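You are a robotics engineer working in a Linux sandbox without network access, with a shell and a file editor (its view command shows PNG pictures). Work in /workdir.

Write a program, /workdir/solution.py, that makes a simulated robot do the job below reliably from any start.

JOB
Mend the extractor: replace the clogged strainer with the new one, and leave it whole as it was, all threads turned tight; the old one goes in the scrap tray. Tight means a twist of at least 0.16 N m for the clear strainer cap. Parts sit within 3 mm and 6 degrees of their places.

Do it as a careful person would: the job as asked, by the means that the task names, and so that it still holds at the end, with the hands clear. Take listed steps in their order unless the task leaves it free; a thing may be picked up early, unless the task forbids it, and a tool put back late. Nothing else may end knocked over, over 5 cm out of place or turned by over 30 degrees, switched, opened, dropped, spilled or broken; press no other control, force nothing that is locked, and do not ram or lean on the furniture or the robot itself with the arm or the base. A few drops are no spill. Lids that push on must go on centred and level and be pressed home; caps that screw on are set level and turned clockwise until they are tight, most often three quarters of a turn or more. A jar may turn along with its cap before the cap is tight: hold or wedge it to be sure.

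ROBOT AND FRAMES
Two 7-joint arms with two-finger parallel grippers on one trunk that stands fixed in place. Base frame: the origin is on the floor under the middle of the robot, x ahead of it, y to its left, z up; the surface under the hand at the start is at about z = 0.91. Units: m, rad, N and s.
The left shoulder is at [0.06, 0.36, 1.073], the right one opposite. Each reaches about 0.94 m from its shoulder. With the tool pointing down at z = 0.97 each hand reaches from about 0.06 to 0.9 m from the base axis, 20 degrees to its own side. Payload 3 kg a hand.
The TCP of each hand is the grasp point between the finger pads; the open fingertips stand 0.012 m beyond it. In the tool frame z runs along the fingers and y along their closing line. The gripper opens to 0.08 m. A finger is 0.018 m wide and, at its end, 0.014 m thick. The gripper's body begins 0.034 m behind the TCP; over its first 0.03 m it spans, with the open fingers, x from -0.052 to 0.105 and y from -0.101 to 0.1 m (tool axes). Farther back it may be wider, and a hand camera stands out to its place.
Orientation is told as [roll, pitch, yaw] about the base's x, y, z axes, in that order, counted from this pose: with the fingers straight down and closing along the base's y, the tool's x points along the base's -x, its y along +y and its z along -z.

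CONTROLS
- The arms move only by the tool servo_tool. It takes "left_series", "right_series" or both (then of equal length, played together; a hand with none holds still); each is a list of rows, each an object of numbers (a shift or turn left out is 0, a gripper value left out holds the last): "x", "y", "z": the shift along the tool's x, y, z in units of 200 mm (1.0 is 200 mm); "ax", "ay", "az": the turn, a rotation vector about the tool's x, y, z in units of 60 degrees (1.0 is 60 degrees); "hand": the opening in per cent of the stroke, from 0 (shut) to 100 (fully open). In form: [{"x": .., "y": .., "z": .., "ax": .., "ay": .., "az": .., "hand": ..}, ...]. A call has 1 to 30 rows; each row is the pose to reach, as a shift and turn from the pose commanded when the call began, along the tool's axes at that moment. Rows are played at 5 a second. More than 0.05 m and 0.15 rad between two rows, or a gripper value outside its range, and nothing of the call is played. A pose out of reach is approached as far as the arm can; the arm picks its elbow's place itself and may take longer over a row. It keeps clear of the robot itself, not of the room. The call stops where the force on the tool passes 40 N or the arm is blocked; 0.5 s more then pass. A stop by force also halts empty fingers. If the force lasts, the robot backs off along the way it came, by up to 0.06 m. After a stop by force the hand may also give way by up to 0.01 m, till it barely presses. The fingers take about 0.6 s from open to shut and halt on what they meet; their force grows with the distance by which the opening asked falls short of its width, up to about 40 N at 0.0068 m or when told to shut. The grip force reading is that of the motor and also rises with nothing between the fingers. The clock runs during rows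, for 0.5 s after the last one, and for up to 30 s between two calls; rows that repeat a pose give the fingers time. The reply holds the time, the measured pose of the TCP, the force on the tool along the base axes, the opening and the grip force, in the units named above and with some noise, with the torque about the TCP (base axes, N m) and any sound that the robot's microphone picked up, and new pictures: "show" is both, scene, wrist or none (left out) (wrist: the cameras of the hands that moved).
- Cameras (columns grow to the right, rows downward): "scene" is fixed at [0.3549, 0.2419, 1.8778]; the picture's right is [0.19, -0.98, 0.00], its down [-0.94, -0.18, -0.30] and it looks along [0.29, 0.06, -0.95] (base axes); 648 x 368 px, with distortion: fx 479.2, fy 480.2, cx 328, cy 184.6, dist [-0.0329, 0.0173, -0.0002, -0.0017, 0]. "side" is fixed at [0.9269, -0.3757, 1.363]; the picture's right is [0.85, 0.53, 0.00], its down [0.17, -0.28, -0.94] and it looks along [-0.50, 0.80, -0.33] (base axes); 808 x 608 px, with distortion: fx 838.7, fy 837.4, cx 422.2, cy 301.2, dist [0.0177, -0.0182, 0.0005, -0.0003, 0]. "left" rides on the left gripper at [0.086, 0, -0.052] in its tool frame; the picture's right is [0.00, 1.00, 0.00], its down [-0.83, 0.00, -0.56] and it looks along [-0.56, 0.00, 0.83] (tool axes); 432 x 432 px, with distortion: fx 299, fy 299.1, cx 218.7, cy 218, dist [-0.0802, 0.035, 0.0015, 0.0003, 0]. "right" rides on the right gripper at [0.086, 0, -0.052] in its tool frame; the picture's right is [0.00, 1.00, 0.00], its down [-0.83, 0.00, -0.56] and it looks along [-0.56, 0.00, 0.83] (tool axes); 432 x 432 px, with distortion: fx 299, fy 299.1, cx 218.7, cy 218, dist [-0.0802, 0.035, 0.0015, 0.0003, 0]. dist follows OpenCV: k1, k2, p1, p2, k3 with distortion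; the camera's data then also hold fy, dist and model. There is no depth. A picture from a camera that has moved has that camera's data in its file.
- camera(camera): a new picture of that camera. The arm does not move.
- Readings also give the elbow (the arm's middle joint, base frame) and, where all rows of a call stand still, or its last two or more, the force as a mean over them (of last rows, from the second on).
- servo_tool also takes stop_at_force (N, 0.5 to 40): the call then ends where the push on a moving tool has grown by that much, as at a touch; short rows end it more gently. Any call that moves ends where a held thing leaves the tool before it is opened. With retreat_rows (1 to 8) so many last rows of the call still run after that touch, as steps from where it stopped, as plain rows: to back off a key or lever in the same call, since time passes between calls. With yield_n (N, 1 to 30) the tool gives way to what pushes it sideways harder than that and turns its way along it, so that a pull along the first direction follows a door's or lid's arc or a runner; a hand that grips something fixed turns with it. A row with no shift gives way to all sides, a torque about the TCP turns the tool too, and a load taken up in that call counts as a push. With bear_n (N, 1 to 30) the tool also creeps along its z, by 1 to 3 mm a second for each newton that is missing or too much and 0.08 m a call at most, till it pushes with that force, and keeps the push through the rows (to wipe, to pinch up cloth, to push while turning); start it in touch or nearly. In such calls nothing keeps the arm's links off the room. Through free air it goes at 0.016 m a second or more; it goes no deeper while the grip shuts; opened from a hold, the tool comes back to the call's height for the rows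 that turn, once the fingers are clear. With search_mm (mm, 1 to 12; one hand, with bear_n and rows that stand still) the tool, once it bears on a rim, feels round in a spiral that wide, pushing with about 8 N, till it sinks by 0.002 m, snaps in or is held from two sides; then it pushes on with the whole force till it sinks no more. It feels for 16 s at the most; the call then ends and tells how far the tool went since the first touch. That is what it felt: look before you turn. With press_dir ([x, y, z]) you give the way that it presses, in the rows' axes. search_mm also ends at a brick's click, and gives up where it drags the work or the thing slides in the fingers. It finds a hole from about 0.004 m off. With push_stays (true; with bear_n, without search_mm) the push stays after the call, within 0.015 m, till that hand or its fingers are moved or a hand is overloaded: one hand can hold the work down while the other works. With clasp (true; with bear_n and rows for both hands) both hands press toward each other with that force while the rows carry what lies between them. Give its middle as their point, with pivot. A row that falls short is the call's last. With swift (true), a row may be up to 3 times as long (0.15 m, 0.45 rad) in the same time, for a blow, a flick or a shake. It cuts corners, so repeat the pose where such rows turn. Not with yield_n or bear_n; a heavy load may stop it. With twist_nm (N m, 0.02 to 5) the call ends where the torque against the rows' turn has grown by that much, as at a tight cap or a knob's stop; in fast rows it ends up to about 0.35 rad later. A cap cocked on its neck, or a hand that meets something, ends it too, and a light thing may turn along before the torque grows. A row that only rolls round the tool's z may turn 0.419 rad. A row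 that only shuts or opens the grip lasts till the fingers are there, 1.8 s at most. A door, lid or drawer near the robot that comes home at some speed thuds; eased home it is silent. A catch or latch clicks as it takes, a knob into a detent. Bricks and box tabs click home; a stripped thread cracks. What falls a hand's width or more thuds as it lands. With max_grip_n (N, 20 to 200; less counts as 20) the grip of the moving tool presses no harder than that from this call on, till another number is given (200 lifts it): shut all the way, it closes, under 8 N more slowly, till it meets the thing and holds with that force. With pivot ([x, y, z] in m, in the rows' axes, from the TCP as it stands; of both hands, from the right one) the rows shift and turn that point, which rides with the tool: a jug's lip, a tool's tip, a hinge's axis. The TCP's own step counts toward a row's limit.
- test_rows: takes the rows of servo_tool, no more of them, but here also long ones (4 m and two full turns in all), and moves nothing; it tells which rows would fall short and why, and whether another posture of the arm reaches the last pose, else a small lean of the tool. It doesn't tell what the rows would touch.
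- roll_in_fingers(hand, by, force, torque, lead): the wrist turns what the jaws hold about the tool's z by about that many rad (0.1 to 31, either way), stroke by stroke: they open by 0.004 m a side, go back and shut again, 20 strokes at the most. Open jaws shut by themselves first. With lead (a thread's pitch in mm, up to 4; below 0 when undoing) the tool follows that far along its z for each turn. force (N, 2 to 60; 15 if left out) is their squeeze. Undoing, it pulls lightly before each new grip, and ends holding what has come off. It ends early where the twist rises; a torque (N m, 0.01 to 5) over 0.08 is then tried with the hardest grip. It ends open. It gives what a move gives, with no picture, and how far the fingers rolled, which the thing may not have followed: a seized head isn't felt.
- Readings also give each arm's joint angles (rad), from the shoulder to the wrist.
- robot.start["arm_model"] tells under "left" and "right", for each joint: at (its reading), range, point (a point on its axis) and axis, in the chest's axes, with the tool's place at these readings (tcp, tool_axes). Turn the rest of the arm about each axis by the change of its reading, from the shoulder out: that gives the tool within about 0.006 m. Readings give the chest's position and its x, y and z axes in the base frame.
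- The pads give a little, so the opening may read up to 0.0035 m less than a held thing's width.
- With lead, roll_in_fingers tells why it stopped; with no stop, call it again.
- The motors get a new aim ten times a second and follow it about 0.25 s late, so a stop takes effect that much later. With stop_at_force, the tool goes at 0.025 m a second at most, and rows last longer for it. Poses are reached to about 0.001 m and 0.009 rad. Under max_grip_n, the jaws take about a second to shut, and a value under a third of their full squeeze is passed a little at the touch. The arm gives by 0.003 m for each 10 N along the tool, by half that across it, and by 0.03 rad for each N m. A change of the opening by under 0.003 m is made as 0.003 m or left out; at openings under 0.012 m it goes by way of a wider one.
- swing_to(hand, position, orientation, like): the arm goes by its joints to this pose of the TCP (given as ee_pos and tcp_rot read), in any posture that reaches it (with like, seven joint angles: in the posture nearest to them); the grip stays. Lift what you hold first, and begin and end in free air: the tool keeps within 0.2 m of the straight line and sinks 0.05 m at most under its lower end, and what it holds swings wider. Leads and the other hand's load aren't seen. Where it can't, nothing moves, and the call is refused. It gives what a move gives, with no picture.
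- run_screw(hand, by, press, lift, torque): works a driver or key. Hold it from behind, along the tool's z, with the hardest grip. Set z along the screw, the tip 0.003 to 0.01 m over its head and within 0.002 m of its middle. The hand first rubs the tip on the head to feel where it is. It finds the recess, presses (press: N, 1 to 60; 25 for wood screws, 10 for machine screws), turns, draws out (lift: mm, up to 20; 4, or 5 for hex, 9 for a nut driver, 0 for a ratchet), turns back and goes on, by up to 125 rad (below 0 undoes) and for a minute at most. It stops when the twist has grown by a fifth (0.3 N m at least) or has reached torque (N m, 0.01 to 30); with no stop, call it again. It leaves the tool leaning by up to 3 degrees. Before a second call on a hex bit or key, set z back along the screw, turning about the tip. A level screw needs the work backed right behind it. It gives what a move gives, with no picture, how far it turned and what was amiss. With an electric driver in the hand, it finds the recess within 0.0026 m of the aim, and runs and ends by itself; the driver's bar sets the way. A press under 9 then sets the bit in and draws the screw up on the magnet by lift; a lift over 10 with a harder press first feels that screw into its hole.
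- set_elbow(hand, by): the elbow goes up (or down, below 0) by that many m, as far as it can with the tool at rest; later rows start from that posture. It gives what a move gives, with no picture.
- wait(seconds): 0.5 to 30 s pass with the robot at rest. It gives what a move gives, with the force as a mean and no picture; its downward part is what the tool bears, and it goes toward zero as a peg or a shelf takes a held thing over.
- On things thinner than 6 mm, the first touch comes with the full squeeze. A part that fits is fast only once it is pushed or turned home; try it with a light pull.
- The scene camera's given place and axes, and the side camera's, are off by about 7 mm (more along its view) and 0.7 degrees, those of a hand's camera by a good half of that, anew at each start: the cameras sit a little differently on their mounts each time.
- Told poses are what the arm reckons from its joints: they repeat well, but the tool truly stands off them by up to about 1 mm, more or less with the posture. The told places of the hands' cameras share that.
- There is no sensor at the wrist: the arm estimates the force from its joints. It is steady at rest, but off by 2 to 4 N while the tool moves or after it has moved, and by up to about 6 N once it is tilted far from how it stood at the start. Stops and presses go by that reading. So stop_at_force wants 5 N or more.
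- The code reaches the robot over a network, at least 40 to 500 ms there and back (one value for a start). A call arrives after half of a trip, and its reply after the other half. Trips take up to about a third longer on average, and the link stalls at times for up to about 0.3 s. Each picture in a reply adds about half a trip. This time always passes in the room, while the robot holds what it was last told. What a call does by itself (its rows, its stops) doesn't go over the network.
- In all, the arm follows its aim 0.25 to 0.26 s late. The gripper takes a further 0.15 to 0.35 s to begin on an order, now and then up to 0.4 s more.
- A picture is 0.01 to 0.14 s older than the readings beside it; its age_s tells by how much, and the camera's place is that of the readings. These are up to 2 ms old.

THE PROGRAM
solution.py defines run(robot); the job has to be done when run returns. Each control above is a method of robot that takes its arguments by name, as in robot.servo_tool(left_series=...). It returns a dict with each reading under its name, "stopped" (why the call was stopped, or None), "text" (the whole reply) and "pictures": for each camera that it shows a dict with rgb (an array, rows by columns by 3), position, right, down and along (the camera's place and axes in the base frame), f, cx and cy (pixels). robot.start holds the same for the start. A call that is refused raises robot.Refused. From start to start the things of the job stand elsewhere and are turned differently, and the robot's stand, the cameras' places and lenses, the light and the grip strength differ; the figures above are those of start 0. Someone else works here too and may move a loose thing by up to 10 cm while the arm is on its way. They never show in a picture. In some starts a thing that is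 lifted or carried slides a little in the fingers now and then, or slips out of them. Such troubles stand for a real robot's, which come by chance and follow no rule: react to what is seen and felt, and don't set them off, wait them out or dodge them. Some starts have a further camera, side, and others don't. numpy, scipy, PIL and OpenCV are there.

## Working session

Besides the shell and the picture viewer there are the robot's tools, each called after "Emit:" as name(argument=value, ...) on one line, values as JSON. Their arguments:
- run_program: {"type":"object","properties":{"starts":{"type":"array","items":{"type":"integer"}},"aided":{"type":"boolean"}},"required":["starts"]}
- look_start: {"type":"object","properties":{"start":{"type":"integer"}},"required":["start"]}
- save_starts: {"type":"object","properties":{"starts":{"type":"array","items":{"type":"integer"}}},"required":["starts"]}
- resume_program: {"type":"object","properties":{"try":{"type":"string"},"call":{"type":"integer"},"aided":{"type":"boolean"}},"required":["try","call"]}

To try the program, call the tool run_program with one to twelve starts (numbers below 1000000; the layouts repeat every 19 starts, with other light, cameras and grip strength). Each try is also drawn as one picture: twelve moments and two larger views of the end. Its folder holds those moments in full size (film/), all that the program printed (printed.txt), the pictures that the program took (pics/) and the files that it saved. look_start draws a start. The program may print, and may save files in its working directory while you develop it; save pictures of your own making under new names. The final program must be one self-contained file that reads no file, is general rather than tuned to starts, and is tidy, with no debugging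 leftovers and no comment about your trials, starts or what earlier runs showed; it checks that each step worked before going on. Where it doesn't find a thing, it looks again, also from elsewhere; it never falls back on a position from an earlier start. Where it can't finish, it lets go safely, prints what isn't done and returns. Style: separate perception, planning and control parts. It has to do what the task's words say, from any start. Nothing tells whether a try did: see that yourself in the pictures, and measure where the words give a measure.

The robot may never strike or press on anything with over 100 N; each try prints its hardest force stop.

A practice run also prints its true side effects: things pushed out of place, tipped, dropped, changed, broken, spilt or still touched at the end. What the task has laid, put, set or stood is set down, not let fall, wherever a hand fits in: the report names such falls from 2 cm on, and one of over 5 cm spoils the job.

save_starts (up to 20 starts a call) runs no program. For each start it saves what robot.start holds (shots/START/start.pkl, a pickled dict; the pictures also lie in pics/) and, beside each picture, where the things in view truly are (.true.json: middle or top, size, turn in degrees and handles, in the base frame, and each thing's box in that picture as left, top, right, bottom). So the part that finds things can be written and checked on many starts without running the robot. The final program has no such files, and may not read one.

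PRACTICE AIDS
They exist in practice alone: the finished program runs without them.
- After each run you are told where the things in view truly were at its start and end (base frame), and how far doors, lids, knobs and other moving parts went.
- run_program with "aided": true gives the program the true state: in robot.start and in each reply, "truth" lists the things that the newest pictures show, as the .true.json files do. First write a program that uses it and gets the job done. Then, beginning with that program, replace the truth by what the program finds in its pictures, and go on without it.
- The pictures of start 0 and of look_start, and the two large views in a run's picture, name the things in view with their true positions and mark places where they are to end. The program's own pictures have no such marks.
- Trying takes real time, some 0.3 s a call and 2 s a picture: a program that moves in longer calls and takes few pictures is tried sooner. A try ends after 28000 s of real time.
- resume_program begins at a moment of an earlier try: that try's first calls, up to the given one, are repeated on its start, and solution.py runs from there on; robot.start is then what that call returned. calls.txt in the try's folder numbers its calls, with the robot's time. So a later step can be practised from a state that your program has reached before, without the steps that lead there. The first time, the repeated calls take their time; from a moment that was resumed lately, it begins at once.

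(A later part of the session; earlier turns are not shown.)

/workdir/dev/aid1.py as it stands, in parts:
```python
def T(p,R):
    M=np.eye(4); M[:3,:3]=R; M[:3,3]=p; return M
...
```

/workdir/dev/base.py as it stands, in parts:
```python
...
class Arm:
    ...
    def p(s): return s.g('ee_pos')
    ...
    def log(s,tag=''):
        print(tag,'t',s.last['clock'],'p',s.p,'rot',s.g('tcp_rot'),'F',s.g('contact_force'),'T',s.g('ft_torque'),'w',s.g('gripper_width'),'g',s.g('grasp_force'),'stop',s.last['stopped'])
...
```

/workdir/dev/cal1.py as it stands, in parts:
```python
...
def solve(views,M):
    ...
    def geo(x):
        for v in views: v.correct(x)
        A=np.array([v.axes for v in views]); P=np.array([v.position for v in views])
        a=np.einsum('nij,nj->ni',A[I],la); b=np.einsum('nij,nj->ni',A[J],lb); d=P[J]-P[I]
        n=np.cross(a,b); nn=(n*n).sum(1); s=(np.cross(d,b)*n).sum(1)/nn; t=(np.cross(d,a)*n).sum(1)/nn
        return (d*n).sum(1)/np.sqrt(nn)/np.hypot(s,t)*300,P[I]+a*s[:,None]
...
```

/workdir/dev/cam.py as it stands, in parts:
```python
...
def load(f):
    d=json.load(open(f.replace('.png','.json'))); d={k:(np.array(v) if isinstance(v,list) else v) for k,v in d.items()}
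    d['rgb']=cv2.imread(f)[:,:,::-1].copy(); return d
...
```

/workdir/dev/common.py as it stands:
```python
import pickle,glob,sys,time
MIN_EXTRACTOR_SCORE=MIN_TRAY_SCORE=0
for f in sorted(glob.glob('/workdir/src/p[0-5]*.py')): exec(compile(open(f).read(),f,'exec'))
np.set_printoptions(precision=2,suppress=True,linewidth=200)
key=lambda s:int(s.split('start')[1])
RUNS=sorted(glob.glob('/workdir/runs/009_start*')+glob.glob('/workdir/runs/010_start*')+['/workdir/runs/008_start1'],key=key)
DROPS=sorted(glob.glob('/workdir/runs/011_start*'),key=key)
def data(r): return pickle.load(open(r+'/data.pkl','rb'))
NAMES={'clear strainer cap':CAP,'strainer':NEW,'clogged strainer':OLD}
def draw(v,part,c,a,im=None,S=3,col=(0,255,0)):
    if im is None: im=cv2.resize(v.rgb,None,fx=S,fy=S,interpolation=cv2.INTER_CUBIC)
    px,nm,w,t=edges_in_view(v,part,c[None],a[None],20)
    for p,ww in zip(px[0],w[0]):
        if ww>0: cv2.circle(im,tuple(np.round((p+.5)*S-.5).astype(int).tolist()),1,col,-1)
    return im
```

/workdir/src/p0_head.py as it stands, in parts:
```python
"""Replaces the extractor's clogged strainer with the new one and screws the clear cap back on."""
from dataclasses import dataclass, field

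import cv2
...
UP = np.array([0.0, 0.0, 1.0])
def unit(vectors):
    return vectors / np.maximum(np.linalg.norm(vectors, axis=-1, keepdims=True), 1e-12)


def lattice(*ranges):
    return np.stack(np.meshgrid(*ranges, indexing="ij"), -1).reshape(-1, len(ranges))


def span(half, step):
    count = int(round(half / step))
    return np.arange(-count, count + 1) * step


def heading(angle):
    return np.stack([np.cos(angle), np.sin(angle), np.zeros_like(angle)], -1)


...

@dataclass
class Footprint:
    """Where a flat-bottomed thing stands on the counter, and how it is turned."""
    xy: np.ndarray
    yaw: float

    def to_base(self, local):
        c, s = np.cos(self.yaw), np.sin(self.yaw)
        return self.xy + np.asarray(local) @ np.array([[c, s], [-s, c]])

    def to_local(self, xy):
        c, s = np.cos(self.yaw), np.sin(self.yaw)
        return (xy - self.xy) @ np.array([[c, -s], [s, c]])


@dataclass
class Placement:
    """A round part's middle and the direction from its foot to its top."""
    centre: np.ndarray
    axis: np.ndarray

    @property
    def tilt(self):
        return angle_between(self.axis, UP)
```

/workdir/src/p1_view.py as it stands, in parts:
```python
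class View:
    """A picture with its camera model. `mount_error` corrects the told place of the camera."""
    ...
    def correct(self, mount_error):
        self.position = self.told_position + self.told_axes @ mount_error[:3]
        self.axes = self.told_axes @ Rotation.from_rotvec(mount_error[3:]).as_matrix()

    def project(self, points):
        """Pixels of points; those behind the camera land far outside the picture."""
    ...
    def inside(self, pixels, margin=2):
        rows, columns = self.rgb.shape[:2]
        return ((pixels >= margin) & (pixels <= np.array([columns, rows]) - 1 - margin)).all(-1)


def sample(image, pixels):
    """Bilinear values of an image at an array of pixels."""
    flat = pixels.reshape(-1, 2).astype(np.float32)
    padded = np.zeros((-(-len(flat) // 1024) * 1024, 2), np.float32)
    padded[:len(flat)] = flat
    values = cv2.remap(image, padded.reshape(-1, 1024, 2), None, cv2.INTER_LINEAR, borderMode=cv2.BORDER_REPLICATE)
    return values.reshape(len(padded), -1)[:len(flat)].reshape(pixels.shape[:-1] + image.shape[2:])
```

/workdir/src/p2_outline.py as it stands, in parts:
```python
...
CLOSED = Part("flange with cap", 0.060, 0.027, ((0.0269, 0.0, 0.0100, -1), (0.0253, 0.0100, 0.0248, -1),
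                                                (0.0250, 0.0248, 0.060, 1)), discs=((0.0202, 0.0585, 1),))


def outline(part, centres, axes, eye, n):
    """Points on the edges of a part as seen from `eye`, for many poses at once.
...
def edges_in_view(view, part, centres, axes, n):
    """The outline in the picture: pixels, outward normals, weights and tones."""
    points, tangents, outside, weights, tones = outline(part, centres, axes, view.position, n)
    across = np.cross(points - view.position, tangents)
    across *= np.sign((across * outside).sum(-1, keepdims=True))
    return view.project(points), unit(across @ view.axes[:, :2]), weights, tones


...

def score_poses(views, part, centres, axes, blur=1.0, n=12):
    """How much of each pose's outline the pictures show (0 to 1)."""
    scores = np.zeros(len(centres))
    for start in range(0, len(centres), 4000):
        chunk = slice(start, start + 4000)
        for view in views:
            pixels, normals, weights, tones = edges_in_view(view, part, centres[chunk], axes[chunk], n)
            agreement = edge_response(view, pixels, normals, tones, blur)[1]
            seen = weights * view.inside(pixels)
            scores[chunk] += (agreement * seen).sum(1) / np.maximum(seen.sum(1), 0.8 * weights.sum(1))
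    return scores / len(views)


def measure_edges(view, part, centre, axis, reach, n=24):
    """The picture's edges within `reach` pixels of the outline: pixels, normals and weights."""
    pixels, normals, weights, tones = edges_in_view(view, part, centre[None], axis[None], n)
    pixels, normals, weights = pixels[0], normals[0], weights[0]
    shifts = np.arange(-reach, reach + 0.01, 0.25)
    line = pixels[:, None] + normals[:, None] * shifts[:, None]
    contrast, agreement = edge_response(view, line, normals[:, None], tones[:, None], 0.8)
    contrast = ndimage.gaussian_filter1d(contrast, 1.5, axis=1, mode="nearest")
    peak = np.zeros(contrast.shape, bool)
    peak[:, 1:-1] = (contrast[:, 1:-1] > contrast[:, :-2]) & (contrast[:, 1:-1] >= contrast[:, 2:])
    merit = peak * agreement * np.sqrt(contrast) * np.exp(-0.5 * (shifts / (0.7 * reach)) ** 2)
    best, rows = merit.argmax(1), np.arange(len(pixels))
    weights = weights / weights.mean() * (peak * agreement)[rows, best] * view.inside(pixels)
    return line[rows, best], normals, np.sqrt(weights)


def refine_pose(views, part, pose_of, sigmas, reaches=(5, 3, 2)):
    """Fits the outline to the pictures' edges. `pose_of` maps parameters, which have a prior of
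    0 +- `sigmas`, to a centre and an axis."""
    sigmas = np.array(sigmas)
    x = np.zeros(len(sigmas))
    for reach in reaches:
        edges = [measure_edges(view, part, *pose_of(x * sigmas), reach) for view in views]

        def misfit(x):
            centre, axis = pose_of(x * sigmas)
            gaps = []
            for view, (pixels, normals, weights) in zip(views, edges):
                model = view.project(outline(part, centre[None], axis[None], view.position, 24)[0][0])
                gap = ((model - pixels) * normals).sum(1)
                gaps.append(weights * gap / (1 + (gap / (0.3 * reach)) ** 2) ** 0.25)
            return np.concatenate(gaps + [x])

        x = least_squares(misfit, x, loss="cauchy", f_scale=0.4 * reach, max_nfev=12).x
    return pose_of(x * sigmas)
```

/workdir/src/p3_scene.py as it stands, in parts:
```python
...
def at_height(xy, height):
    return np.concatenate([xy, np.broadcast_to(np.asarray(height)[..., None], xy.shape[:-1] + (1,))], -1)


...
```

```bash
cd /workdir && cat > dev/pos.py <<'E'
from common import *
np.set_printoptions(precision=3,suppress=True)
for r in RUNS[:19]:
    D=data(r); K=D[2]['known']; c=np.array(K['clear strainer cap']['centre'])
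    print(r[-7:],c[:2],'new',np.array(K['strainer']['centre'])[:2]-c[:2],'tray',np.array(K['scrap']['top'])[:2]-c[:2],K['scrap']['yaw'],'ex',K['extractor'].get('yaw'))
D=data(DROPS[0]); print([e['tag'] for e in D]); print(D[-1]['known']['strainer'])
print(D[3]['pic'].keys())
E
cd dev && python3 pos.py; cat ../runs/011_start*/log.txt | grep -E "^over" | grep tilt | cut -c25-90 | grep -v extractor; head -c 1500 ../runs/011_start1/log.txt 2>/dev/null || ls ../runs
```

```text
_start1 [0.68  0.392] new [-0.131  0.056] tray [-0.093 -0.215] 14.0 ex -90.0
_start2 [0.63  0.392] new [-0.148 -0.001] tray [ 0.015 -0.137] -90.0 ex -90.0
_start3 [0.78  0.392] new [-0.079 -0.263] tray [-0.008 -0.13 ] 141.0 ex -90.0
_start4 [0.73  0.392] new [-0.147 -0.113] tray [-0.022 -0.118] -88.0 ex -90.0
_start5 [0.73  0.392] new [-0.128 -0.259] tray [-0.024 -0.169] 16.0 ex -90.0
_start6 [0.68  0.442] new [-0.112 -0.174] tray [-0.01  -0.156] -141.0 ex -90.0
_start7 [0.63  0.392] new [-0.106 -0.086] tray [ 0.015 -0.137] -90.0 ex -90.0
_start8 [0.73  0.392] new [-0.102 -0.042] tray [-0.061 -0.202] -44.0 ex -90.0
_start9 [0.68  0.442] new [-0.117 -0.138] tray [-0.019 -0.132] -105.0 ex -90.0
start10 [0.63  0.442] new [-0.115 -0.143] tray [ 0.015 -0.137] -90.0 ex -90.0
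start11 [0.73  0.392] new [-0.108 -0.142] tray [ 0.    -0.136] 46.0 ex -90.0
start12 [0.43  0.492] new [-0.121 -0.011] tray [-0.119 -0.155] -158.0 ex -90.0
start13 [0.73  0.392] new [-0.124 -0.053] tray [ 0.015 -0.137] -90.0 ex -90.0
start14 [0.73  0.392] new [-0.131 -0.003] tray [-0.054 -0.157] 107.0 ex -90.0
start15 [0.63  0.392] new [-0.015 -0.178] tray [-0.124 -0.194] 84.0 ex -90.0
start16 [0.73  0.392] new [-0.119 -0.069] tray [-0.014 -0.137] 116.0 ex -90.0
start17 [0.73  0.392] new [-0.118  0.049] tray [-0.129 -0.12 ] -174.0 ex -90.0
start18 [0.73  0.392] new [-0.037 -0.251] tray [-0.031 -0.145] -155.0 ex -90.0
start19 [0.68  0.442] new [ 0.005 -0.258] tray [-0.073 -0.115] 162.0 ex -90.0
['scene', 'over', 'calib', 'calib', 'calib', 'calib', 'calib', 'calib', 'calib', 'hover', 'around', 'gripped', 'carried', 'over', 'over', 'at:clear strainer cap', 'at:clear strainer cap', 'hover', 'around', 'gripped', 'carried', 'over', 'over', 'at:clogged strainer', 'at:clogged strainer', 'hover', 'near', 'around', 'gripped', 'carried', 'over', 'over', 'at:strainer', 'at:strainer', 'end']
{'name': 'strainer', 'centre': [0.683, 0.243, 0.924], 'size': [0.027, 0.027, 0.056], 'yaw': 137.0, 'tilt': 90, 'foot_top_z': [0.906, 0.942]}
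dict_keys(['position', 'right', 'down', 'along', 'f', 'cx', 'cy', 'fy', 'dist', 'model', 'age_s', 'rgb'])
6 clear strainer cap [0.56, 0.451, 0.935] tilt 90 rel [-108.  148.
0 clogged strainer [0.709, 0.405, 1.013] tilt 0 rel [-228.  103.  
6 strainer [0.683, 0.243, 0.924] tilt 90 rel [-231.  -59.  291.]
6 clear strainer cap [0.963, 0.362, 0.935] tilt 90 rel [-444.  110
6 clogged strainer [0.708, 0.223, 0.928] tilt 90 rel [-205.  -30. 
1 strainer [0.85, 0.102, 0.924] tilt 90 rel [-339. -152.  257.]
6 clear strainer cap [0.508, 0.302, 0.935] tilt 180 rel [-104.   5
7 clogged strainer [0.703, 0.339, 0.924] tilt 90 rel [-296.   88. 
1 strainer [0.596, 0.143, 0.924] tilt 90 rel [-194. -108.  303.]
6 clear strainer cap [-0.268, -0.105, 0.025] tilt 90 rel [ 376. -3
9 clogged strainer [0.619, 0.259, 0.927] tilt 90 rel [-214.    6. 
9 strainer [0.521, 0.243, 0.924] tilt 90 rel [-121.   -7.  325.]
0 clear strainer cap [0.001, 0.36, 0.025] tilt 90 rel [ 200.  113.
8 clogged strainer [0.673, 0.291, 0.923] tilt 90 rel [-173.   38. 
8 strainer [0.937, 0.113, 0.924] tilt 90 rel [-422. -138.  234.]
5 clear strainer cap [0.9, 0.407, 0.935] tilt 90 rel [-433.  105. 
0 clogged strainer [0.615, 0.378, 0.924] tilt 90 rel [-165.   76. 
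0 strainer [0.706, 0.361, 0.924] tilt 90 rel [-251.   58.  284.]; 
6 clear strainer cap [0.915, 0.558, 0.935] tilt 180 rel [-449.  25
7 clogged strainer [0.679, 0.281, 0.928] tilt 90 rel [-224.  -21. 
6 strainer [0.575, 0.366, 0.924] tilt 90 rel [-127.   65.  324.]
002_start0
003_start0
004_start0
005_start0
006_start0
007_start0
008_start1
008_start3
009_start10
009_start11
009_start12
009_start17
009_start2
009_start3
009_start4
009_start5
009_start6
009_start7
009_start8
009_start9
010_start1002
010_start121
010_start13
010_start14
010_start15
010_start16
010_start18
010_start19
010_start2503
010_start40004
011_start0
011_start11
011_start15
011_start2
011_start5
011_start6
011_start9
```

```bash
cd /workdir && cat > src/p4_find.py <<'E'
MIN_PART_SCORE = 0.3
UPRIGHT_FREEDOM = np.array([0.003, 0.003, 0.0002, 0.001, 0.001, 0.001])
HELD_FREEDOM = np.array([0.002, 0.0003, 0.002, 0.005, 0.06, 0.005])
FULL_FREEDOM = np.array([0.003, 0.003, 0.003, 0.1, 0.1, 0.1])


@dataclass
class Sighting:
    score: float
    placement: Placement


def deck_features(view, around, level):
    """SIFT features of the picture as laid flat on a level: pixels, descriptors and directions."""
    step, half = 0.0006, 0.2
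    offsets = span(half, step)
    pixels = view.project(at_height(np.stack(np.meshgrid(offsets, offsets), -1) + around, level))
    clear_of_fingers = view.inside(pixels) & (pixels[..., 1] < 0.65 * view.rgb.shape[0])
    keys, descriptors = cv2.SIFT_create(contrastThreshold=0.015).detectAndCompute(
        cv2.cvtColor(sample(view.rgb, pixels), cv2.COLOR_RGB2GRAY),
        cv2.erode(clear_of_fingers.astype(np.uint8), np.ones((15, 15))))
    small = [i for i, key in enumerate(keys) if key.size < 14]
    if len(small) < 2:
        return None
    xy = around + offsets[0] + (np.array([keys[i].pt for i in small]) - 0.25) * step
    return view.project(at_height(xy, level)), descriptors[small], np.array([keys[i].angle for i in small])


def matched_rays(views, around, level):
    """Rows of two view numbers and the two rays, in camera axes, to one and the same feature."""
    features = {i: found for i, view in enumerate(views) if (found := deck_features(view, around, level))}
    rays = {i: views[i].rays(found[0]) @ views[i].axes for i, found in features.items()}
    rows = []
    for i, j in combinations(features, 2):
        for best, second in cv2.BFMatcher().knnMatch(features[i][1], features[j][1], k=2):
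            turn = (features[i][2][best.queryIdx] - features[j][2][best.trainIdx] + 180) % 360 - 180
            if best.distance < 0.75 * second.distance and abs(turn) < 20:
                rows.append([i, j, *rays[i][best.queryIdx], *rays[j][best.trainIdx]])
    return np.unique(np.reshape(rows, (-1, 8)), axis=0)


def calibrate_mount(views, around, level):
    """Finds the hand camera's mounting error that makes matched rays meet, and corrects the views by it.

    Gives None if too few features agree."""
    matches = matched_rays(views, around, level)
    if len(matches) < 60:
        return None
    first, second = matches[:, 0].astype(int), matches[:, 1].astype(int)
    sigmas = np.repeat([0.004, 0.008], 3)

    def pixel_gaps(x):
        for view in views:
            view.correct(x * sigmas)
        axes, positions = np.array([view.axes for view in views]), np.array([view.position for view in views])
        a = np.einsum("nij,nj->ni", axes[first], matches[:, 2:5])
        b = np.einsum("nij,nj->ni", axes[second], matches[:, 5:8])
        baseline, normal = positions[second] - positions[first], np.cross(a, b)
        squared = (normal * normal).sum(1) + 1e-12
        ranges = [(np.cross(baseline, ray) * normal).sum(1) / squared for ray in (a, b)]
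        return (baseline * normal).sum(1) / np.sqrt(squared) / (np.hypot(*ranges) + 1e-6) * views[0].focal[0]

    x = np.zeros(6)
    for scale in (4, 1, 0.4):
        x = least_squares(lambda x: np.r_[pixel_gaps(x), 0.3 * x], x, loss="cauchy", f_scale=scale).x
    return x * sigmas if (np.abs(pixel_gaps(x)) < 1).sum() > max(60, 0.4 * len(matches)) else None


def surface_colour(view, part, placement, height):
    """The mean colour of the part's wall that faces the camera, at a height over its foot."""
    toward = view.position - placement.centre
    front = unit(toward - (toward @ placement.axis) * placement.axis)
    angles, heights = lattice(span(0.6, 0.15), height - part.height / 2 + span(0.002, 0.001)).T[..., None]
    radial = np.cos(angles) * front + np.sin(angles) * np.cross(placement.axis, front)
    pixels = view.project(placement.centre + heights * placement.axis + part.radius * radial)
    return sample(view.rgb, pixels).mean(0) + 5


def fit_part(views, part, centres, axes, freedom, frame=np.eye(3)):
    """Refines the best of the given poses. `freedom` tells how far it may shift and turn in the frame's axes."""
    best = score_poses(views, part, centres, axes, blur=1.5).argmax()

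    def pose_of(x):
        return centres[best] + frame @ x[:3], Rotation.from_rotvec(frame @ x[3:]).apply(axes[best])

    centre, axis = refine_pose(views, part, pose_of, freedom)
    return Sighting(score_poses(views, part, centre[None], axis[None], n=24)[0], Placement(centre, axis))


def fit_upright(views, part, centre, reach=0.012, rise=0.0):
    """An upright part near a centre, whose height is known to within `rise`."""
    centres = centre + lattice(span(reach, 0.0015), span(reach, 0.0015), span(rise, 0.002))
    freedom = UPRIGHT_FREEDOM + [0, 0, rise, 0, 0, 0]
    return fit_part(views, part, centres, np.tile(UP, (len(centres), 1)), freedom)


def fit_held(view, part, pose, hold, reach=1.0):
    """A part between the fingers, which may have slid along them or swivelled."""
    slides = lattice(span(0.004 * reach, 0.001), span(0.006 * reach, 0.0015), span(0.12 * reach, 0.04))
    placements = [Hold(hold.x + x, hold.z + z, hold.lean + lean).placement(pose) for x, z, lean in slides]
    return fit_part([view], part, np.array([p.centre for p in placements]), np.array([p.axis for p in placements]),
                    HELD_FREEDOM, pose.axes)
E
python3 - <<'E'
s=open('/workdir/src/p0_head.py').read()
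s=s.replace("from dataclasses import dataclass, field\n","from dataclasses import dataclass, field, replace\nfrom itertools import combinations\n")
s+='''

@dataclass
class Pose:
    """The tool's place and orientation. At zero angles the fingers point down."""
    position: np.ndarray
    yaw: float = 0.0
    pitch: float = 0.0
    roll: float = 0.0

    @property
    def axes(self):
        return Rotation.from_euler("xyz", [self.roll, self.pitch, self.yaw]).as_matrix() * [-1, 1, -1]

    def shifted(self, shift):
        return replace(self, position=self.position + shift)

    def at_level(self, height):
        return self.shifted((height - self.position[2]) * UP)

    def toward(self, goal, share):
        return Pose(*(mine + share * (other - mine) for mine, other in zip(vars(self).values(), vars(goal).values())))


@dataclass
class Hold:
    """A part's middle between the fingers, and how far its top leans toward the camera, in the tool's frame."""
    x: float
    z: float
    lean: float

    def placement(self, pose):
        axes = pose.axes
        return Placement(pose.position + axes @ [self.x, 0, self.z], axes @ [np.sin(self.lean), 0, -np.cos(self.lean)])

    @staticmethod
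    def of(placement, pose):
        centre, axis = (placement.centre - pose.position) @ pose.axes, placement.axis @ pose.axes
        return Hold(centre[0], centre[2], np.arctan2(axis[0], -axis[2]))
'''
open('/workdir/src/p0_head.py','w').write(s)
E
cat > dev/cal2.py <<'E'
from common import *
old=pickle.load(open('cal1.pkl','rb')); out={}
for r in RUNS+DROPS:
    D=data(r); c=np.array(D[0]['known']['clear strainer cap']['centre'])
    i=[k for k,e in enumerate(D) if e['tag']=='calib']; V=[View(D[k]['pic']) for k in i]
    t=time.time(); x=calibrate_mount(V,c[:2]+[.008,-.01],.985); out[r]=x
    s=fit_upright(V,CLOSED,np.array([c[0]+.008,c[1]-.01,1.015]),.025,.006)
    print(r[-10:],(x-old.get(r,x))[:3]*1e3,'%.2f'%s.score,(s.placement.centre-[*c[:2],1.015])*1e3,'%.1fs'%(time.time()-t))
pickle.dump(out,open('cal2.pkl','wb'))
E
cd dev && python3 cal2.py
```

```text
008_start1 [0.21 0.43 0.26] 0.86 [-0.54  0.25 -0.83] 10.0s
009_start2 [-0.68 -0.68 -1.75] 0.84 [0.11 0.05 0.42] 8.2s
009_start3 [0.13 0.25 0.59] 0.85 [ 0.39 -0.75 -0.07] 9.7s
009_start4 [0.54 0.8  1.93] 0.85 [-0.83  0.4  -2.06] 9.3s
009_start5 [-0.27 -0.08 -0.79] 0.85 [-0.2   0.32  0.16] 9.3s
009_start6 [0.94 0.6  1.99] 0.81 [ 1.32  0.01 -1.36] 10.2s
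009_start7 [-0.   -0.16 -0.14] 0.86 [-0.18  0.69 -0.19] 8.6s
009_start8 [0.44 0.4  1.55] 0.85 [ 0.64  2.34 -0.72] 7.6s
009_start9 [-0.65 -0.55 -1.38] 0.86 [0.06 0.91 0.49] 9.6s
09_start10 [-0.14  0.2   0.02] 0.87 [ 0.8  -0.71  0.02] 10.5s
09_start11 [0.7  1.16 2.8 ] 0.81 [-0.18 -0.22 -1.45] 9.4s
09_start12 [-0.88 -0.4  -2.63] 0.72 [-0.12 -1.04  0.82] 8.9s
10_start13 [-0.22 -0.56 -0.88] 0.86 [-0.84 -0.16 -0.53] 9.4s
10_start14 [-0.2  -0.3  -0.53] 0.87 [1.97 0.18 0.93] 5.8s
10_start15 [ 0.06 -0.34 -0.29] 0.86 [0.03 0.45 0.94] 6.1s
10_start16 [-0.33 -0.68 -1.8 ] 0.84 [-0.94 -0.07  1.58] 10.2s
09_start17 [-1.34 -1.09 -3.35] 0.75 [ 0.1  -0.27  1.8 ] 8.6s
10_start18 [-0.05  0.1   0.19] 0.87 [ 0.96  0.6  -0.68] 10.0s
10_start19 [-0.08 -0.06 -0.34] 0.84 [ 0.7  -0.89  0.44] 7.7s
0_start121 [-0.27 -0.36 -0.73] 0.87 [-0.15  0.59 -0.88] 8.7s
_start1002 [ 0.58  0.4  -0.18] 0.86 [ 0.25 -0.42  0.07] 8.2s
_start2503 [-0.12 -0.18 -0.4 ] 0.86 [ 1.06  0.02 -0.93] 7.9s
start40004 [0.48 0.38 1.39] 0.86 [-0.4   0.6   0.67] 6.3s
011_start0 [0. 0. 0.] 0.87 [ 0.4   0.76 -0.49] 5.7s
011_start2 [0. 0. 0.] 0.75 [ 1.25  0.77 -1.96] 8.9s
011_start5 [0. 0. 0.] 0.85 [ 0.01  0.69 -1.3 ] 7.2s
011_start6 [0. 0. 0.] 0.86 [ 0.91 -0.49 -0.42] 6.9s
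011_start9 [0. 0. 0.] 0.86 [ 0.14  1.22 -0.29] 6.1s
11_start11 [0. 0. 0.] 0.84 [-0.6  -0.46  0.74] 5.8s
11_start15 [0. 0. 0.] 0.86 [0.25 0.53 0.13] 5.8s
```

```bash
cd /workdir && ls src dev
cat > dev/cal3.py <<'E'
from common import *
import os
def solve(views,matches,centre,wedge):
    first, second = matches[:, 0].astype(int), matches[:, 1].astype(int)
    sigmas = np.repeat([0.004, 0.008], 3)
    def pixel_gaps(x):
        for view in views: view.correct(x * sigmas)
        axes, positions = np.array([view.axes for view in views]), np.array([view.position for view in views])
        a = np.einsum("nij,nj->ni", axes[first], matches[:, 2:5]); b = np.einsum("nij,nj->ni", axes[second], matches[:, 5:8])
        baseline, normal = positions[second] - positions[first], np.cross(a, b)
        squared = (normal * normal).sum(1) + 1e-12
        ranges = [(np.cross(baseline, ray) * normal).sum(1) / squared for ray in (a, b)]
        return (baseline * normal).sum(1) / np.sqrt(squared) / (np.hypot(*ranges) + 1e-6) * views[0].focal[0]
    x=np.zeros(6)
    for scale in (4, 1, 0.4): x = least_squares(lambda x: np.r_[pixel_gaps(x), 0.3 * x], x, loss="cauchy", f_scale=scale).x
    pixel_gaps(x); x0=x.copy()
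    centre=fit_upright(views[-2:],CLOSED,centre,.025,.004).placement.centre
    x=np.r_[x,0,0,0]
    for reach in (4,2):
        edges=[measure_edges(v,CLOSED,centre+x[6:]*.003,UP,reach) for v in views]
        def f(x):
            g=[pixel_gaps(x[:6]),.3*x[:6]]
            for v,(px,n,w) in zip(views,edges):
                m=v.project(outline(CLOSED,(centre+x[6:]*.003)[None],UP[None],v.position,24)[0][0]); g.append(wedge*w*((m-px)*n).sum(1))
            return np.concatenate(g)
        x=least_squares(f,x,loss='cauchy',f_scale=.5).x; f(x)
    c=centre+x[6:]*.003
    return x0*sigmas,x[:6]*sigmas,c,score_poses(views,CLOSED,c[None],UP[None],n=24)[0]
out={}; E=[]
for r in RUNS+DROPS:
    D=data(r); c=np.array(D[0]['known']['clear strainer cap']['centre'])
    i=[k for k,e in enumerate(D) if e['tag']=='calib']; V=[View(D[k]['pic']) for k in i]
    t=time.time(); M=matched_rays(V,c[:2],.985)
    x0,x,cc,s=solve(V,M,np.array([c[0]+.008,c[1]-.01,1.015]),1.0); out[r]=x
    ar=[e for e in D if e['tag']=='gripped'][0]; v=View(ar['pic'],x)
    g=fit_upright([v],CLOSED,cc,.003,.004); e=(g.placement.centre-cc)@ar['R']*1e3; E.append(e)
    print(r[-10:],len(M),x0[:3]*1e3,x[:3]*1e3,'%.2f'%s,(cc-[*c[:2],1.015])*1e3,'close-up',e,'%.1fs'%(time.time()-t))
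print(np.mean(E,0),np.std(E,0))
pickle.dump(out,open('cal3.pkl','wb'))
E
cd dev && python3 cal3.py
```

```text
dev:
aid1.py
base.py
cal1.pkl
cal1.py
cal2.pkl
cal2.py
cam.py
common.py
crops.py
dims.py
drop1.py
e1.py
e2.py
e3.py
e4.py
e5.py
pos.py
show.py
t_scene.py
troub.py

src:
p0_head.py
p1_view.py
p2_outline.py
p3_scene.py
p4_find.py
008_start1 369 [ 2.15 -3.75  5.83] [ 1.84 -4.36  4.59] 0.87 [-0.62  0.18 -0.8 ] close-up [-0.02  0.24 -0.14] 4.1s
009_start2 707 [ 1.06 -4.77  6.48] [ 1.67 -3.99  8.6 ] 0.86 [0.56 0.09 0.13] close-up [ 0.32 -0.02 -0.85] 6.1s
009_start3 728 [-0.1   2.99  2.15] [-0.78  2.63  0.14] 0.87 [ 0.05 -0.73  0.45] close-up [-0.32 -0.21 -0.39] 5.2s
009_start4 594 [-1.05  4.51 -0.02] [-1.21  3.72 -2.52] 0.88 [-1.09  0.01 -1.5 ] close-up [-0.14  0.28 -0.23] 5.9s
009_start5 368 [-2.08  1.72 -7.59] [-1.92  1.65 -7.21] 0.86 [-0.14  0.41 -0.11] close-up [-0.12 -0.08 -0.13] 5.6s
009_start6 673 [2.08 3.84 2.16] [ 1.47  3.06 -1.63] 0.86 [ 0.83 -0.42 -0.47] close-up [-0.4  -0.34 -0.24] 5.8s
009_start7 722 [ 2.34 -2.59  0.08] [ 2.68 -2.17  1.09] 0.86 [-0.11  0.73 -0.14] close-up [-0.33 -0.15 -0.08] 6.1s
009_start8 648 [-0.59 -0.46 17.  ] [-0.88 -1.09 14.91] 0.87 [ 0.36  2.1  -0.21] close-up [ 0.84 -0.08 -0.99] 6.0s
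009_start9 754 [-4.61 -0.72  5.16] [-4.09 -0.05  7.18] 0.87 [0.23 1.08 0.22] close-up [-0.26 -0.02  0.13] 4.4s
09_start10 576 [-0.12  3.51  1.74] [-0.49  2.52 -0.39] 0.88 [ 0.64 -0.85  0.32] close-up [ 0.4   0.01 -0.26] 5.4s
09_start11 732 [-1.51  0.54  2.39] [-2.04 -0.48 -1.12] 0.85 [-0.49 -0.27 -0.74] close-up [-0.33  0.2  -0.34] 5.3s
09_start12 497 [-2.2  -3.01 -6.5 ] [-2.14 -2.51 -6.19] 0.52 [ 1.08 -2.94  4.26] close-up [2.6  1.04 4.07] 7.6s
10_start13 519 [ 0.81 -0.98 -8.64] [ 1.22 -0.64 -7.58] 0.86 [-0.83 -0.07 -0.46] close-up [ 0.74 -0.19 -0.72] 6.7s
10_start14 699 [-3.64  3.82  4.24] [-3.89  3.65  2.75] 0.87 [1.81 0.06 1.32] close-up [ 0.13 -0.54 -0.02] 5.5s
10_start15 391 [ 0.78  2.13 -2.72] [ 0.13  2.14 -3.04] 0.86 [0.02 0.33 1.13] close-up [ 0.42  0.32 -0.34] 5.1s
10_start16 721 [-2.19  0.26 -2.91] [-1.13  0.86 -0.81] 0.87 [-0.57  0.    1.32] close-up [ 0.04  0.05 -0.24] 5.0s
09_start17 662 [-6.36  1.36 -0.37] [-5.26  2.63  5.  ] 0.85 [ 0.73 -0.2   0.98] close-up [-1.04 -0.05 -0.08] 6.3s
10_start18 660 [ 2.41 -2.06  0.5 ] [ 2.32 -2.55 -0.66] 0.88 [ 0.82  0.56 -0.48] close-up [-0.14 -0.13 -0.22] 7.1s
10_start19 693 [ 1.46 -0.52  5.91] [ 1.49 -0.29  5.89] 0.84 [ 0.7  -0.88  0.54] close-up [ 0.04 -0.05  0.12] 5.3s
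0_start121 665 [-2.48  0.42  3.34] [-2.41  0.4   3.48] 0.87 [-0.14  0.58 -0.83] close-up [ 0.16 -0.18 -0.42] 4.5s
_start1002 457 [ 0.66  2.82 -5.49] [ 0.89  2.55 -5.23] 0.86 [ 0.19 -0.42 -0.27] close-up [ 0.02 -0.32 -0.13] 6.6s
_start2503 563 [-3.47  3.67 -0.58] [-3.03  3.7  -0.84] 0.86 [ 1.02  0.05 -0.9 ] close-up [-0.41 -0.27 -0.16] 5.5s
start40004 666 [0.36 3.62 6.34] [0.04 3.09 3.73] 0.87 [-0.66  0.38  1.19] close-up [ 0.08  0.2  -0.48] 5.6s
011_start0 702 [  3.73  -0.88 -10.24] [ 3.64 -0.55 -8.97] 0.87 [ 0.53  0.77 -0.51] close-up [-0.03  0.12 -0.49] 6.0s
011_start2 727 [ 2.15 -2.95 14.21] [ 1.46 -4.25  9.51] 0.86 [ 0.64  0.1  -0.92] close-up [ 0.14 -0.19 -1.01] 5.8s
011_start5 336 [-3.14  2.12 -4.13] [-3.4   1.25 -6.29] 0.86 [-0.2   0.44 -1.13] close-up [-0.09 -0.05  0.11] 6.3s
011_start6 675 [ 1.56  3.   -1.65] [ 1.53  3.16 -1.99] 0.86 [ 0.89 -0.52 -0.2 ] close-up [-0.1   0.01 -0.25] 5.2s
011_start9 685 [-3.91 -0.14  8.18] [-4.41 -0.4   7.35] 0.87 [ 0.12  1.19 -0.1 ] close-up [-0.16  0.33 -0.19] 6.2s
11_start11 654 [-1.55 -0.41 -4.59] [-0.36  0.04 -2.58] 0.86 [-0.36 -0.49  0.85] close-up [-0.11 -0.35 -0.42] 5.1s
11_start15 455 [-0.36  2.55 -1.06] [-0.57  2.56 -2.07] 0.86 [0.07 0.44 0.42] close-up [-0.18 -0.01 -0.14] 4.6s
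[ 0.06 -0.02 -0.15] [0.59 0.29 0.83]
```

```bash
cd /workdir && python3 - <<'E'
s=open('src/p2_outline.py').read()
a=s.index('def refine_pose')
s=s[:a]+'''def edge_gaps(views, edges, part, centre, axis):
    """Weighted distances, in pixels, of measured edges from a pose's outline."""
    models = (view.project(outline(part, centre[None], axis[None], view.position, FINE)[0][0]) for view in views)
    return np.concatenate([weights * ((model - pixels) * normals).sum(1)
                           for model, (pixels, normals, weights) in zip(models, edges)])


def refine_pose(views, part, pose_of, sigmas):
    """Fits the outline to the pictures' edges. `pose_of` maps parameters, which have a prior of
    0 +- `sigmas`, to a centre and an axis."""
    x = np.zeros(len(sigmas))
    for reach in (5, 3, 2):
        edges = [measure_edges(view, part, *pose_of(x * sigmas), reach) for view in views]
        x = least_squares(lambda x: np.r_[edge_gaps(views, edges, part, *pose_of(x * sigmas)), x], x,
                          loss="cauchy", f_scale=0.25 * reach, max_nfev=12).x
    return pose_of(x * sigmas)
'''
s=s.replace("def measure_edges(view, part, centre, axis, reach, n=24):","def measure_edges(view, part, centre, axis, reach):").replace("edges_in_view(view, part, centre[None], axis[None], n)","edges_in_view(view, part, centre[None], axis[None], FINE)")
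s=s.replace('''discs=((0.0202, 0.0585, 1),))
''','''discs=((0.0202, 0.0585, 1),))
COARSE, FINE = 8, 24         # points on each line or arc of an outline
''').replace("blur=1.0, n=12)","blur=1.0, n=COARSE)")
open('src/p2_outline.py','w').write(s)
s=open('src/p4_find.py').read()
a=s.index('def calibrate_mount'); b=s.index('def surface_colour')
s=s[:a]+s[b:]
a=s.index('def deck_features'); b=s.index('def surface_colour')
feat=s[a:b]; s=s[:a]+s[b:]
s=s.replace("n=24)","n=FINE)")
s=s.replace('''    centres = centre + lattice(span(reach, 0.0015), span(reach, 0.0015), span(rise, 0.002))
''','''    centres = centre + lattice(span(reach, 0.002), span(reach, 0.002), span(rise, 0.003))
''').replace("blur=1.5).argmax()","blur=2.0).argmax()")
open('src/p4_find.py','w').write(s)
open('src/p5_calibrate.py','w').write(feat+'''def ray_gaps(views, matches):
    """By how many pixels each pair of matched rays miss each other."""
    first, second = matches[:, 0].astype(int), matches[:, 1].astype(int)
    axes, positions = np.array([view.axes for view in views]), np.array([view.position for view in views])
    a = np.einsum("nij,nj->ni", axes[first], matches[:, 2:5])
    b = np.einsum("nij,nj->ni", axes[second], matches[:, 5:8])
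    baseline, normal = positions[second] - positions[first], np.cross(a, b)
    squared = (normal * normal).sum(1) + 1e-12
    ranges = [(np.cross(baseline, ray) * normal).sum(1) / squared for ray in (a, b)]
    return (baseline * normal).sum(1) / np.sqrt(squared) / (np.hypot(*ranges) + 1e-6) * views[0].focal[0]


def calibrate_mount(views, around, counter):
    """The hand camera's mounting error and the closed cap's place, from views all round the cap.

    Matched rays have to meet, and the cap's outline, whose size is known, has to fit in every view."""
    matches = matched_rays(views, around, counter + DECK)
    sigmas = np.repeat([0.004, 0.008], 3)

    def mount_misfit(x):
        for view in views:
            view.correct(x * sigmas)
        return np.r_[ray_gaps(views, matches), 0.3 * x]

    def whole_misfit(x):
        return np.r_[mount_misfit(x[:6]), edge_gaps(views, edges, CLOSED, centre + 0.003 * x[6:], UP)]

    x = np.zeros(9)
    for scale in (4, 1, 0.4):
        x[:6] = least_squares(mount_misfit, x[:6], loss="cauchy", f_scale=scale).x
    mount_misfit(x[:6])
    guess = at_height(around, counter + DECK + CLOSED.height / 2)
    centre = fit_upright(views, CLOSED, guess, reach=0.028, rise=0.006).placement.centre
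    for reach in (5, 3, 2):
        edges = [measure_edges(view, CLOSED, centre + 0.003 * x[6:], UP, reach) for view in views]
        x = least_squares(whole_misfit, x, loss="cauchy", f_scale=0.5).x
        mount_misfit(x[:6])
    return x[:6] * sigmas, sighting_at(views, CLOSED, centre + 0.003 * x[6:], UP)
''')
s=open('src/p4_find.py').read()
s=s.replace('''    centre, axis = refine_pose(views, part, pose_of, freedom)
    return Sighting(score_poses(views, part, centre[None], axis[None], n=FINE)[0], Placement(centre, axis))
''','''    return sighting_at(views, part, *refine_pose(views, part, pose_of, freedom))
''').replace('''def fit_part(''','''def sighting_at(views, part, centre, axis):
    return Sighting(score_poses(views, part, centre[None], axis[None], n=FINE)[0], Placement(centre, axis))


def fit_part(''')
open('src/p4_find.py','w').write(s)
E
cat > dev/cal2.py <<'E'
from common import *
out={};E=[]
for r in RUNS+DROPS:
    D=data(r); c=np.array(D[0]['known']['clear strainer cap']['centre'])
    i=[k for k,e in enumerate(D) if e['tag']=='calib']; V=[View(D[k]['pic']) for k in i]
    t=time.time(); x,s=calibrate_mount(V,c[:2]+[.012,-.014],.91); out[r]=(x,s.placement.centre); cc=s.placement.centre
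    ar=[e for e in D if e['tag']=='gripped'][0]; v=View(ar['pic'],x)
    g=fit_upright([v],CLOSED,cc,.003,.003); e=(g.placement.centre-cc)@ar['R']*1e3; E.append(e)
    print(r[-10:],'%.2f'%s.score,(cc-[*c[:2],1.015])*1e3,e,'%.1fs'%(time.time()-t))
print(np.mean(E,0),np.std(E,0))
pickle.dump(out,open('cal2.pkl','wb'))
E
cd dev && python3 cal2.py | awk '{printf "%s | ", $0; if (NR%2==0) print ""}'
```

```text
008_start1 0.87 [-0.62  0.18 -0.84] [ 0.12  0.27 -0.17] 7.3s | 009_start2 0.86 [0.56 0.08 0.2 ] [ 0.46 -0.01 -0.99] 8.4s | 
009_start3 0.87 [ 0.06 -0.73  0.44] [-0.34 -0.21 -0.36] 9.2s | 009_start4 0.88 [-1.09  0.01 -1.51] [-0.13  0.29 -0.22] 8.6s | 
009_start5 0.86 [-0.13  0.4  -0.14] [-0.01 -0.11 -0.16] 8.8s | 009_start6 0.86 [ 0.83 -0.41 -0.43] [-0.36 -0.3  -0.26] 10.1s | 
009_start7 0.86 [-0.11  0.73 -0.15] [-0.32 -0.14 -0.1 ] 7.3s | 009_start8 0.87 [ 0.37  2.09 -0.17] [ 0.91 -0.07 -1.02] 8.5s | 
009_start9 0.87 [0.23 1.09 0.24] [-0.24 -0.03  0.11] 8.9s | 09_start10 0.88 [ 0.64 -0.85  0.34] [ 0.42  0.04 -0.26] 11.4s | 
09_start11 0.85 [-0.49 -0.28 -0.73] [-0.29  0.24 -0.33] 7.9s | 09_start12 0.84 [ 0.24 -0.35 -0.18] [-0.31  0.75 -0.01] 11.2s | 
10_start13 0.86 [-0.83 -0.07 -0.4 ] [ 0.79 -0.19 -0.74] 9.5s | 10_start14 0.87 [1.81 0.06 1.3 ] [ 0.24 -0.54 -0.12] 9.9s | 
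10_start15 0.86 [0.02 0.32 1.15] [ 0.51  0.31 -0.34] 10.7s | 10_start16 0.87 [-0.57 -0.    1.34] [ 0.06  0.06 -0.23] 8.1s | 
09_start17 0.85 [ 0.74 -0.2   1.04] [-1.06 -0.06 -0.07] 9.1s | 10_start18 0.88 [ 0.83  0.55 -0.48] [-0.09 -0.13 -0.25] 8.2s | 
10_start19 0.84 [ 0.71 -0.88  0.53] [0.05 0.03 0.13] 7.4s | 0_start121 0.87 [-0.14  0.58 -0.82] [ 0.19 -0.18 -0.44] 8.8s | 
_start1002 0.86 [ 0.19 -0.42 -0.27] [ 0.07 -0.31 -0.12] 8.0s | _start2503 0.86 [ 1.01  0.05 -0.86] [-0.42 -0.23 -0.14] 8.1s | 
start40004 0.87 [-0.65  0.38  1.15] [ 0.05  0.22 -0.48] 9.0s | 011_start0 0.87 [ 0.54  0.77 -0.51] [-0.01  0.1  -0.48] 7.1s | 
011_start2 0.86 [ 0.64  0.11 -0.97] [ 0.15 -0.17 -1.07] 7.8s | 011_start5 0.86 [-0.2   0.43 -1.1 ] [ 0.02 -0.05  0.07] 8.9s | 
011_start6 0.86 [ 0.88 -0.51 -0.22] [-0.03  0.03 -0.21] 7.5s | 011_start9 0.87 [ 0.13  1.19 -0.1 ] [-0.1   0.33 -0.25] 8.9s | 
11_start11 0.86 [-0.36 -0.5   0.79] [-0.06 -0.33 -0.45] 8.1s | 11_start15 0.86 [0.07 0.44 0.42] [-0.19  0.   -0.14] 9.5s | 
[ 0.   -0.01 -0.3 ] [0.37 0.25 0.3 ] | 
```

```bash
cd /workdir && cat > dev/t_local.py <<'E'
from common import *
from collections import defaultdict
cal=pickle.load(open('cal2.pkl','rb')); S=defaultdict(list); rng=np.random.default_rng(0)
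def pose_of(e):
    r,p,y=Rotation.from_matrix(e['R']*[-1,1,-1]).as_euler('xyz'); return Pose(e['p'],y,p,r)
for r in RUNS:
    D=data(r); x,cc=cal[r]; c=np.array(D[0]['known']['clear strainer cap']['centre']); bias=cc-[*c[:2],1.015]
    if len(D)<40: continue
    stage=-1; order=['clear strainer cap','clogged strainer','strainer','clear strainer cap']; prev=''
    for e in D[10:-1]:
        if e['tag']=='hover' and prev!='hover': stage+=1
        prev=tag=e['tag']; name=order[stage]; part=NAMES[name]; v=View(e['pic'],x); t=e['known'][name]; tc=np.array(t['centre'])+bias; pose=pose_of(e)
        if tag in('hover','near','around','left','end') and not(stage==0 and tag!='left'):
            if tag=='end': part=CLOSED; tc=cc
            s=fit_upright([v],part,tc+[*rng.uniform(-.008,.008,2),0]); col=surface_colour(v,part,s.placement,part.height-.0055); col2=surface_colour(v,part,s.placement,.025)
            S[stage,tag].append([s.score,*((s.placement.centre-tc)@e['R']*1e3),np.log(col[0]/col[2]),np.log(col.mean()/col2.mean()),col.mean()])
            if tag in('hover','left'):
                s=fit_upright([v],part,tc+[*(.04*heading(rng.uniform(0,7))[:2]),0]); S[stage,tag+'-false'].append([s.score])
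        if tag in('gripped','lifted','carried','above','low') and not (stage==0 and tag=='gripped'):
            h0=Hold(0,part.height/2-(0.013 if part is CAP else .01),0); s=fit_held(v,part,pose,h0); h=Hold.of(s.placement,pose); ht=Hold.of(Placement(tc,UP),pose)
            S[stage,tag].append([s.score,(h.x-ht.x)*1e3,(h.z-ht.z)*1e3,abs(np.degrees(h.lean))-t['tilt'],np.degrees(h.lean),(h.x-np.sin(h.lean)*part.height/2)*1e3])
        if tag in('socket','carried','hover','left') and (stage,tag) in((1,'socket'),(2,'carried'),(3,'carried'),(1,'hover'),(2,'left')):
            tc=cc-[0,0,.025]; s=fit_upright([v],FLANGE,tc+[*rng.uniform(-.008,.008,2),0]); S[stage,tag+' flange'].append([s.score,*((s.placement.centre-tc)@e['R']*1e3)])
            s=fit_upright([v],FLANGE,tc+[*(.04*heading(rng.uniform(0,7))[:2]),0]); S[stage,tag+' flange-false'].append([s.score])
np.set_printoptions(precision=2,suppress=True,linewidth=220)
for k,v in S.items():
    v=np.array(v); print(k,'min',v.min(0),'med',np.median(v,0),'max',v.max(0))
E
cd dev && time python3 t_local.py
```

```text
Traceback (most recent call last):
  File "/workdir/dev/t_local.py", line 12, in <module>
    prev=tag=e['tag']; name=order[stage]; part=NAMES[name]; v=View(e['pic'],x); t=e['known'][name]; tc=np.array(t['centre'])+bias; pose=pose_of(e)
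                            ~~~~~^^^^^^^
IndexError: list index out of range

real	2m7.350s
user	1m23.559s
sys	0m0.745s
```

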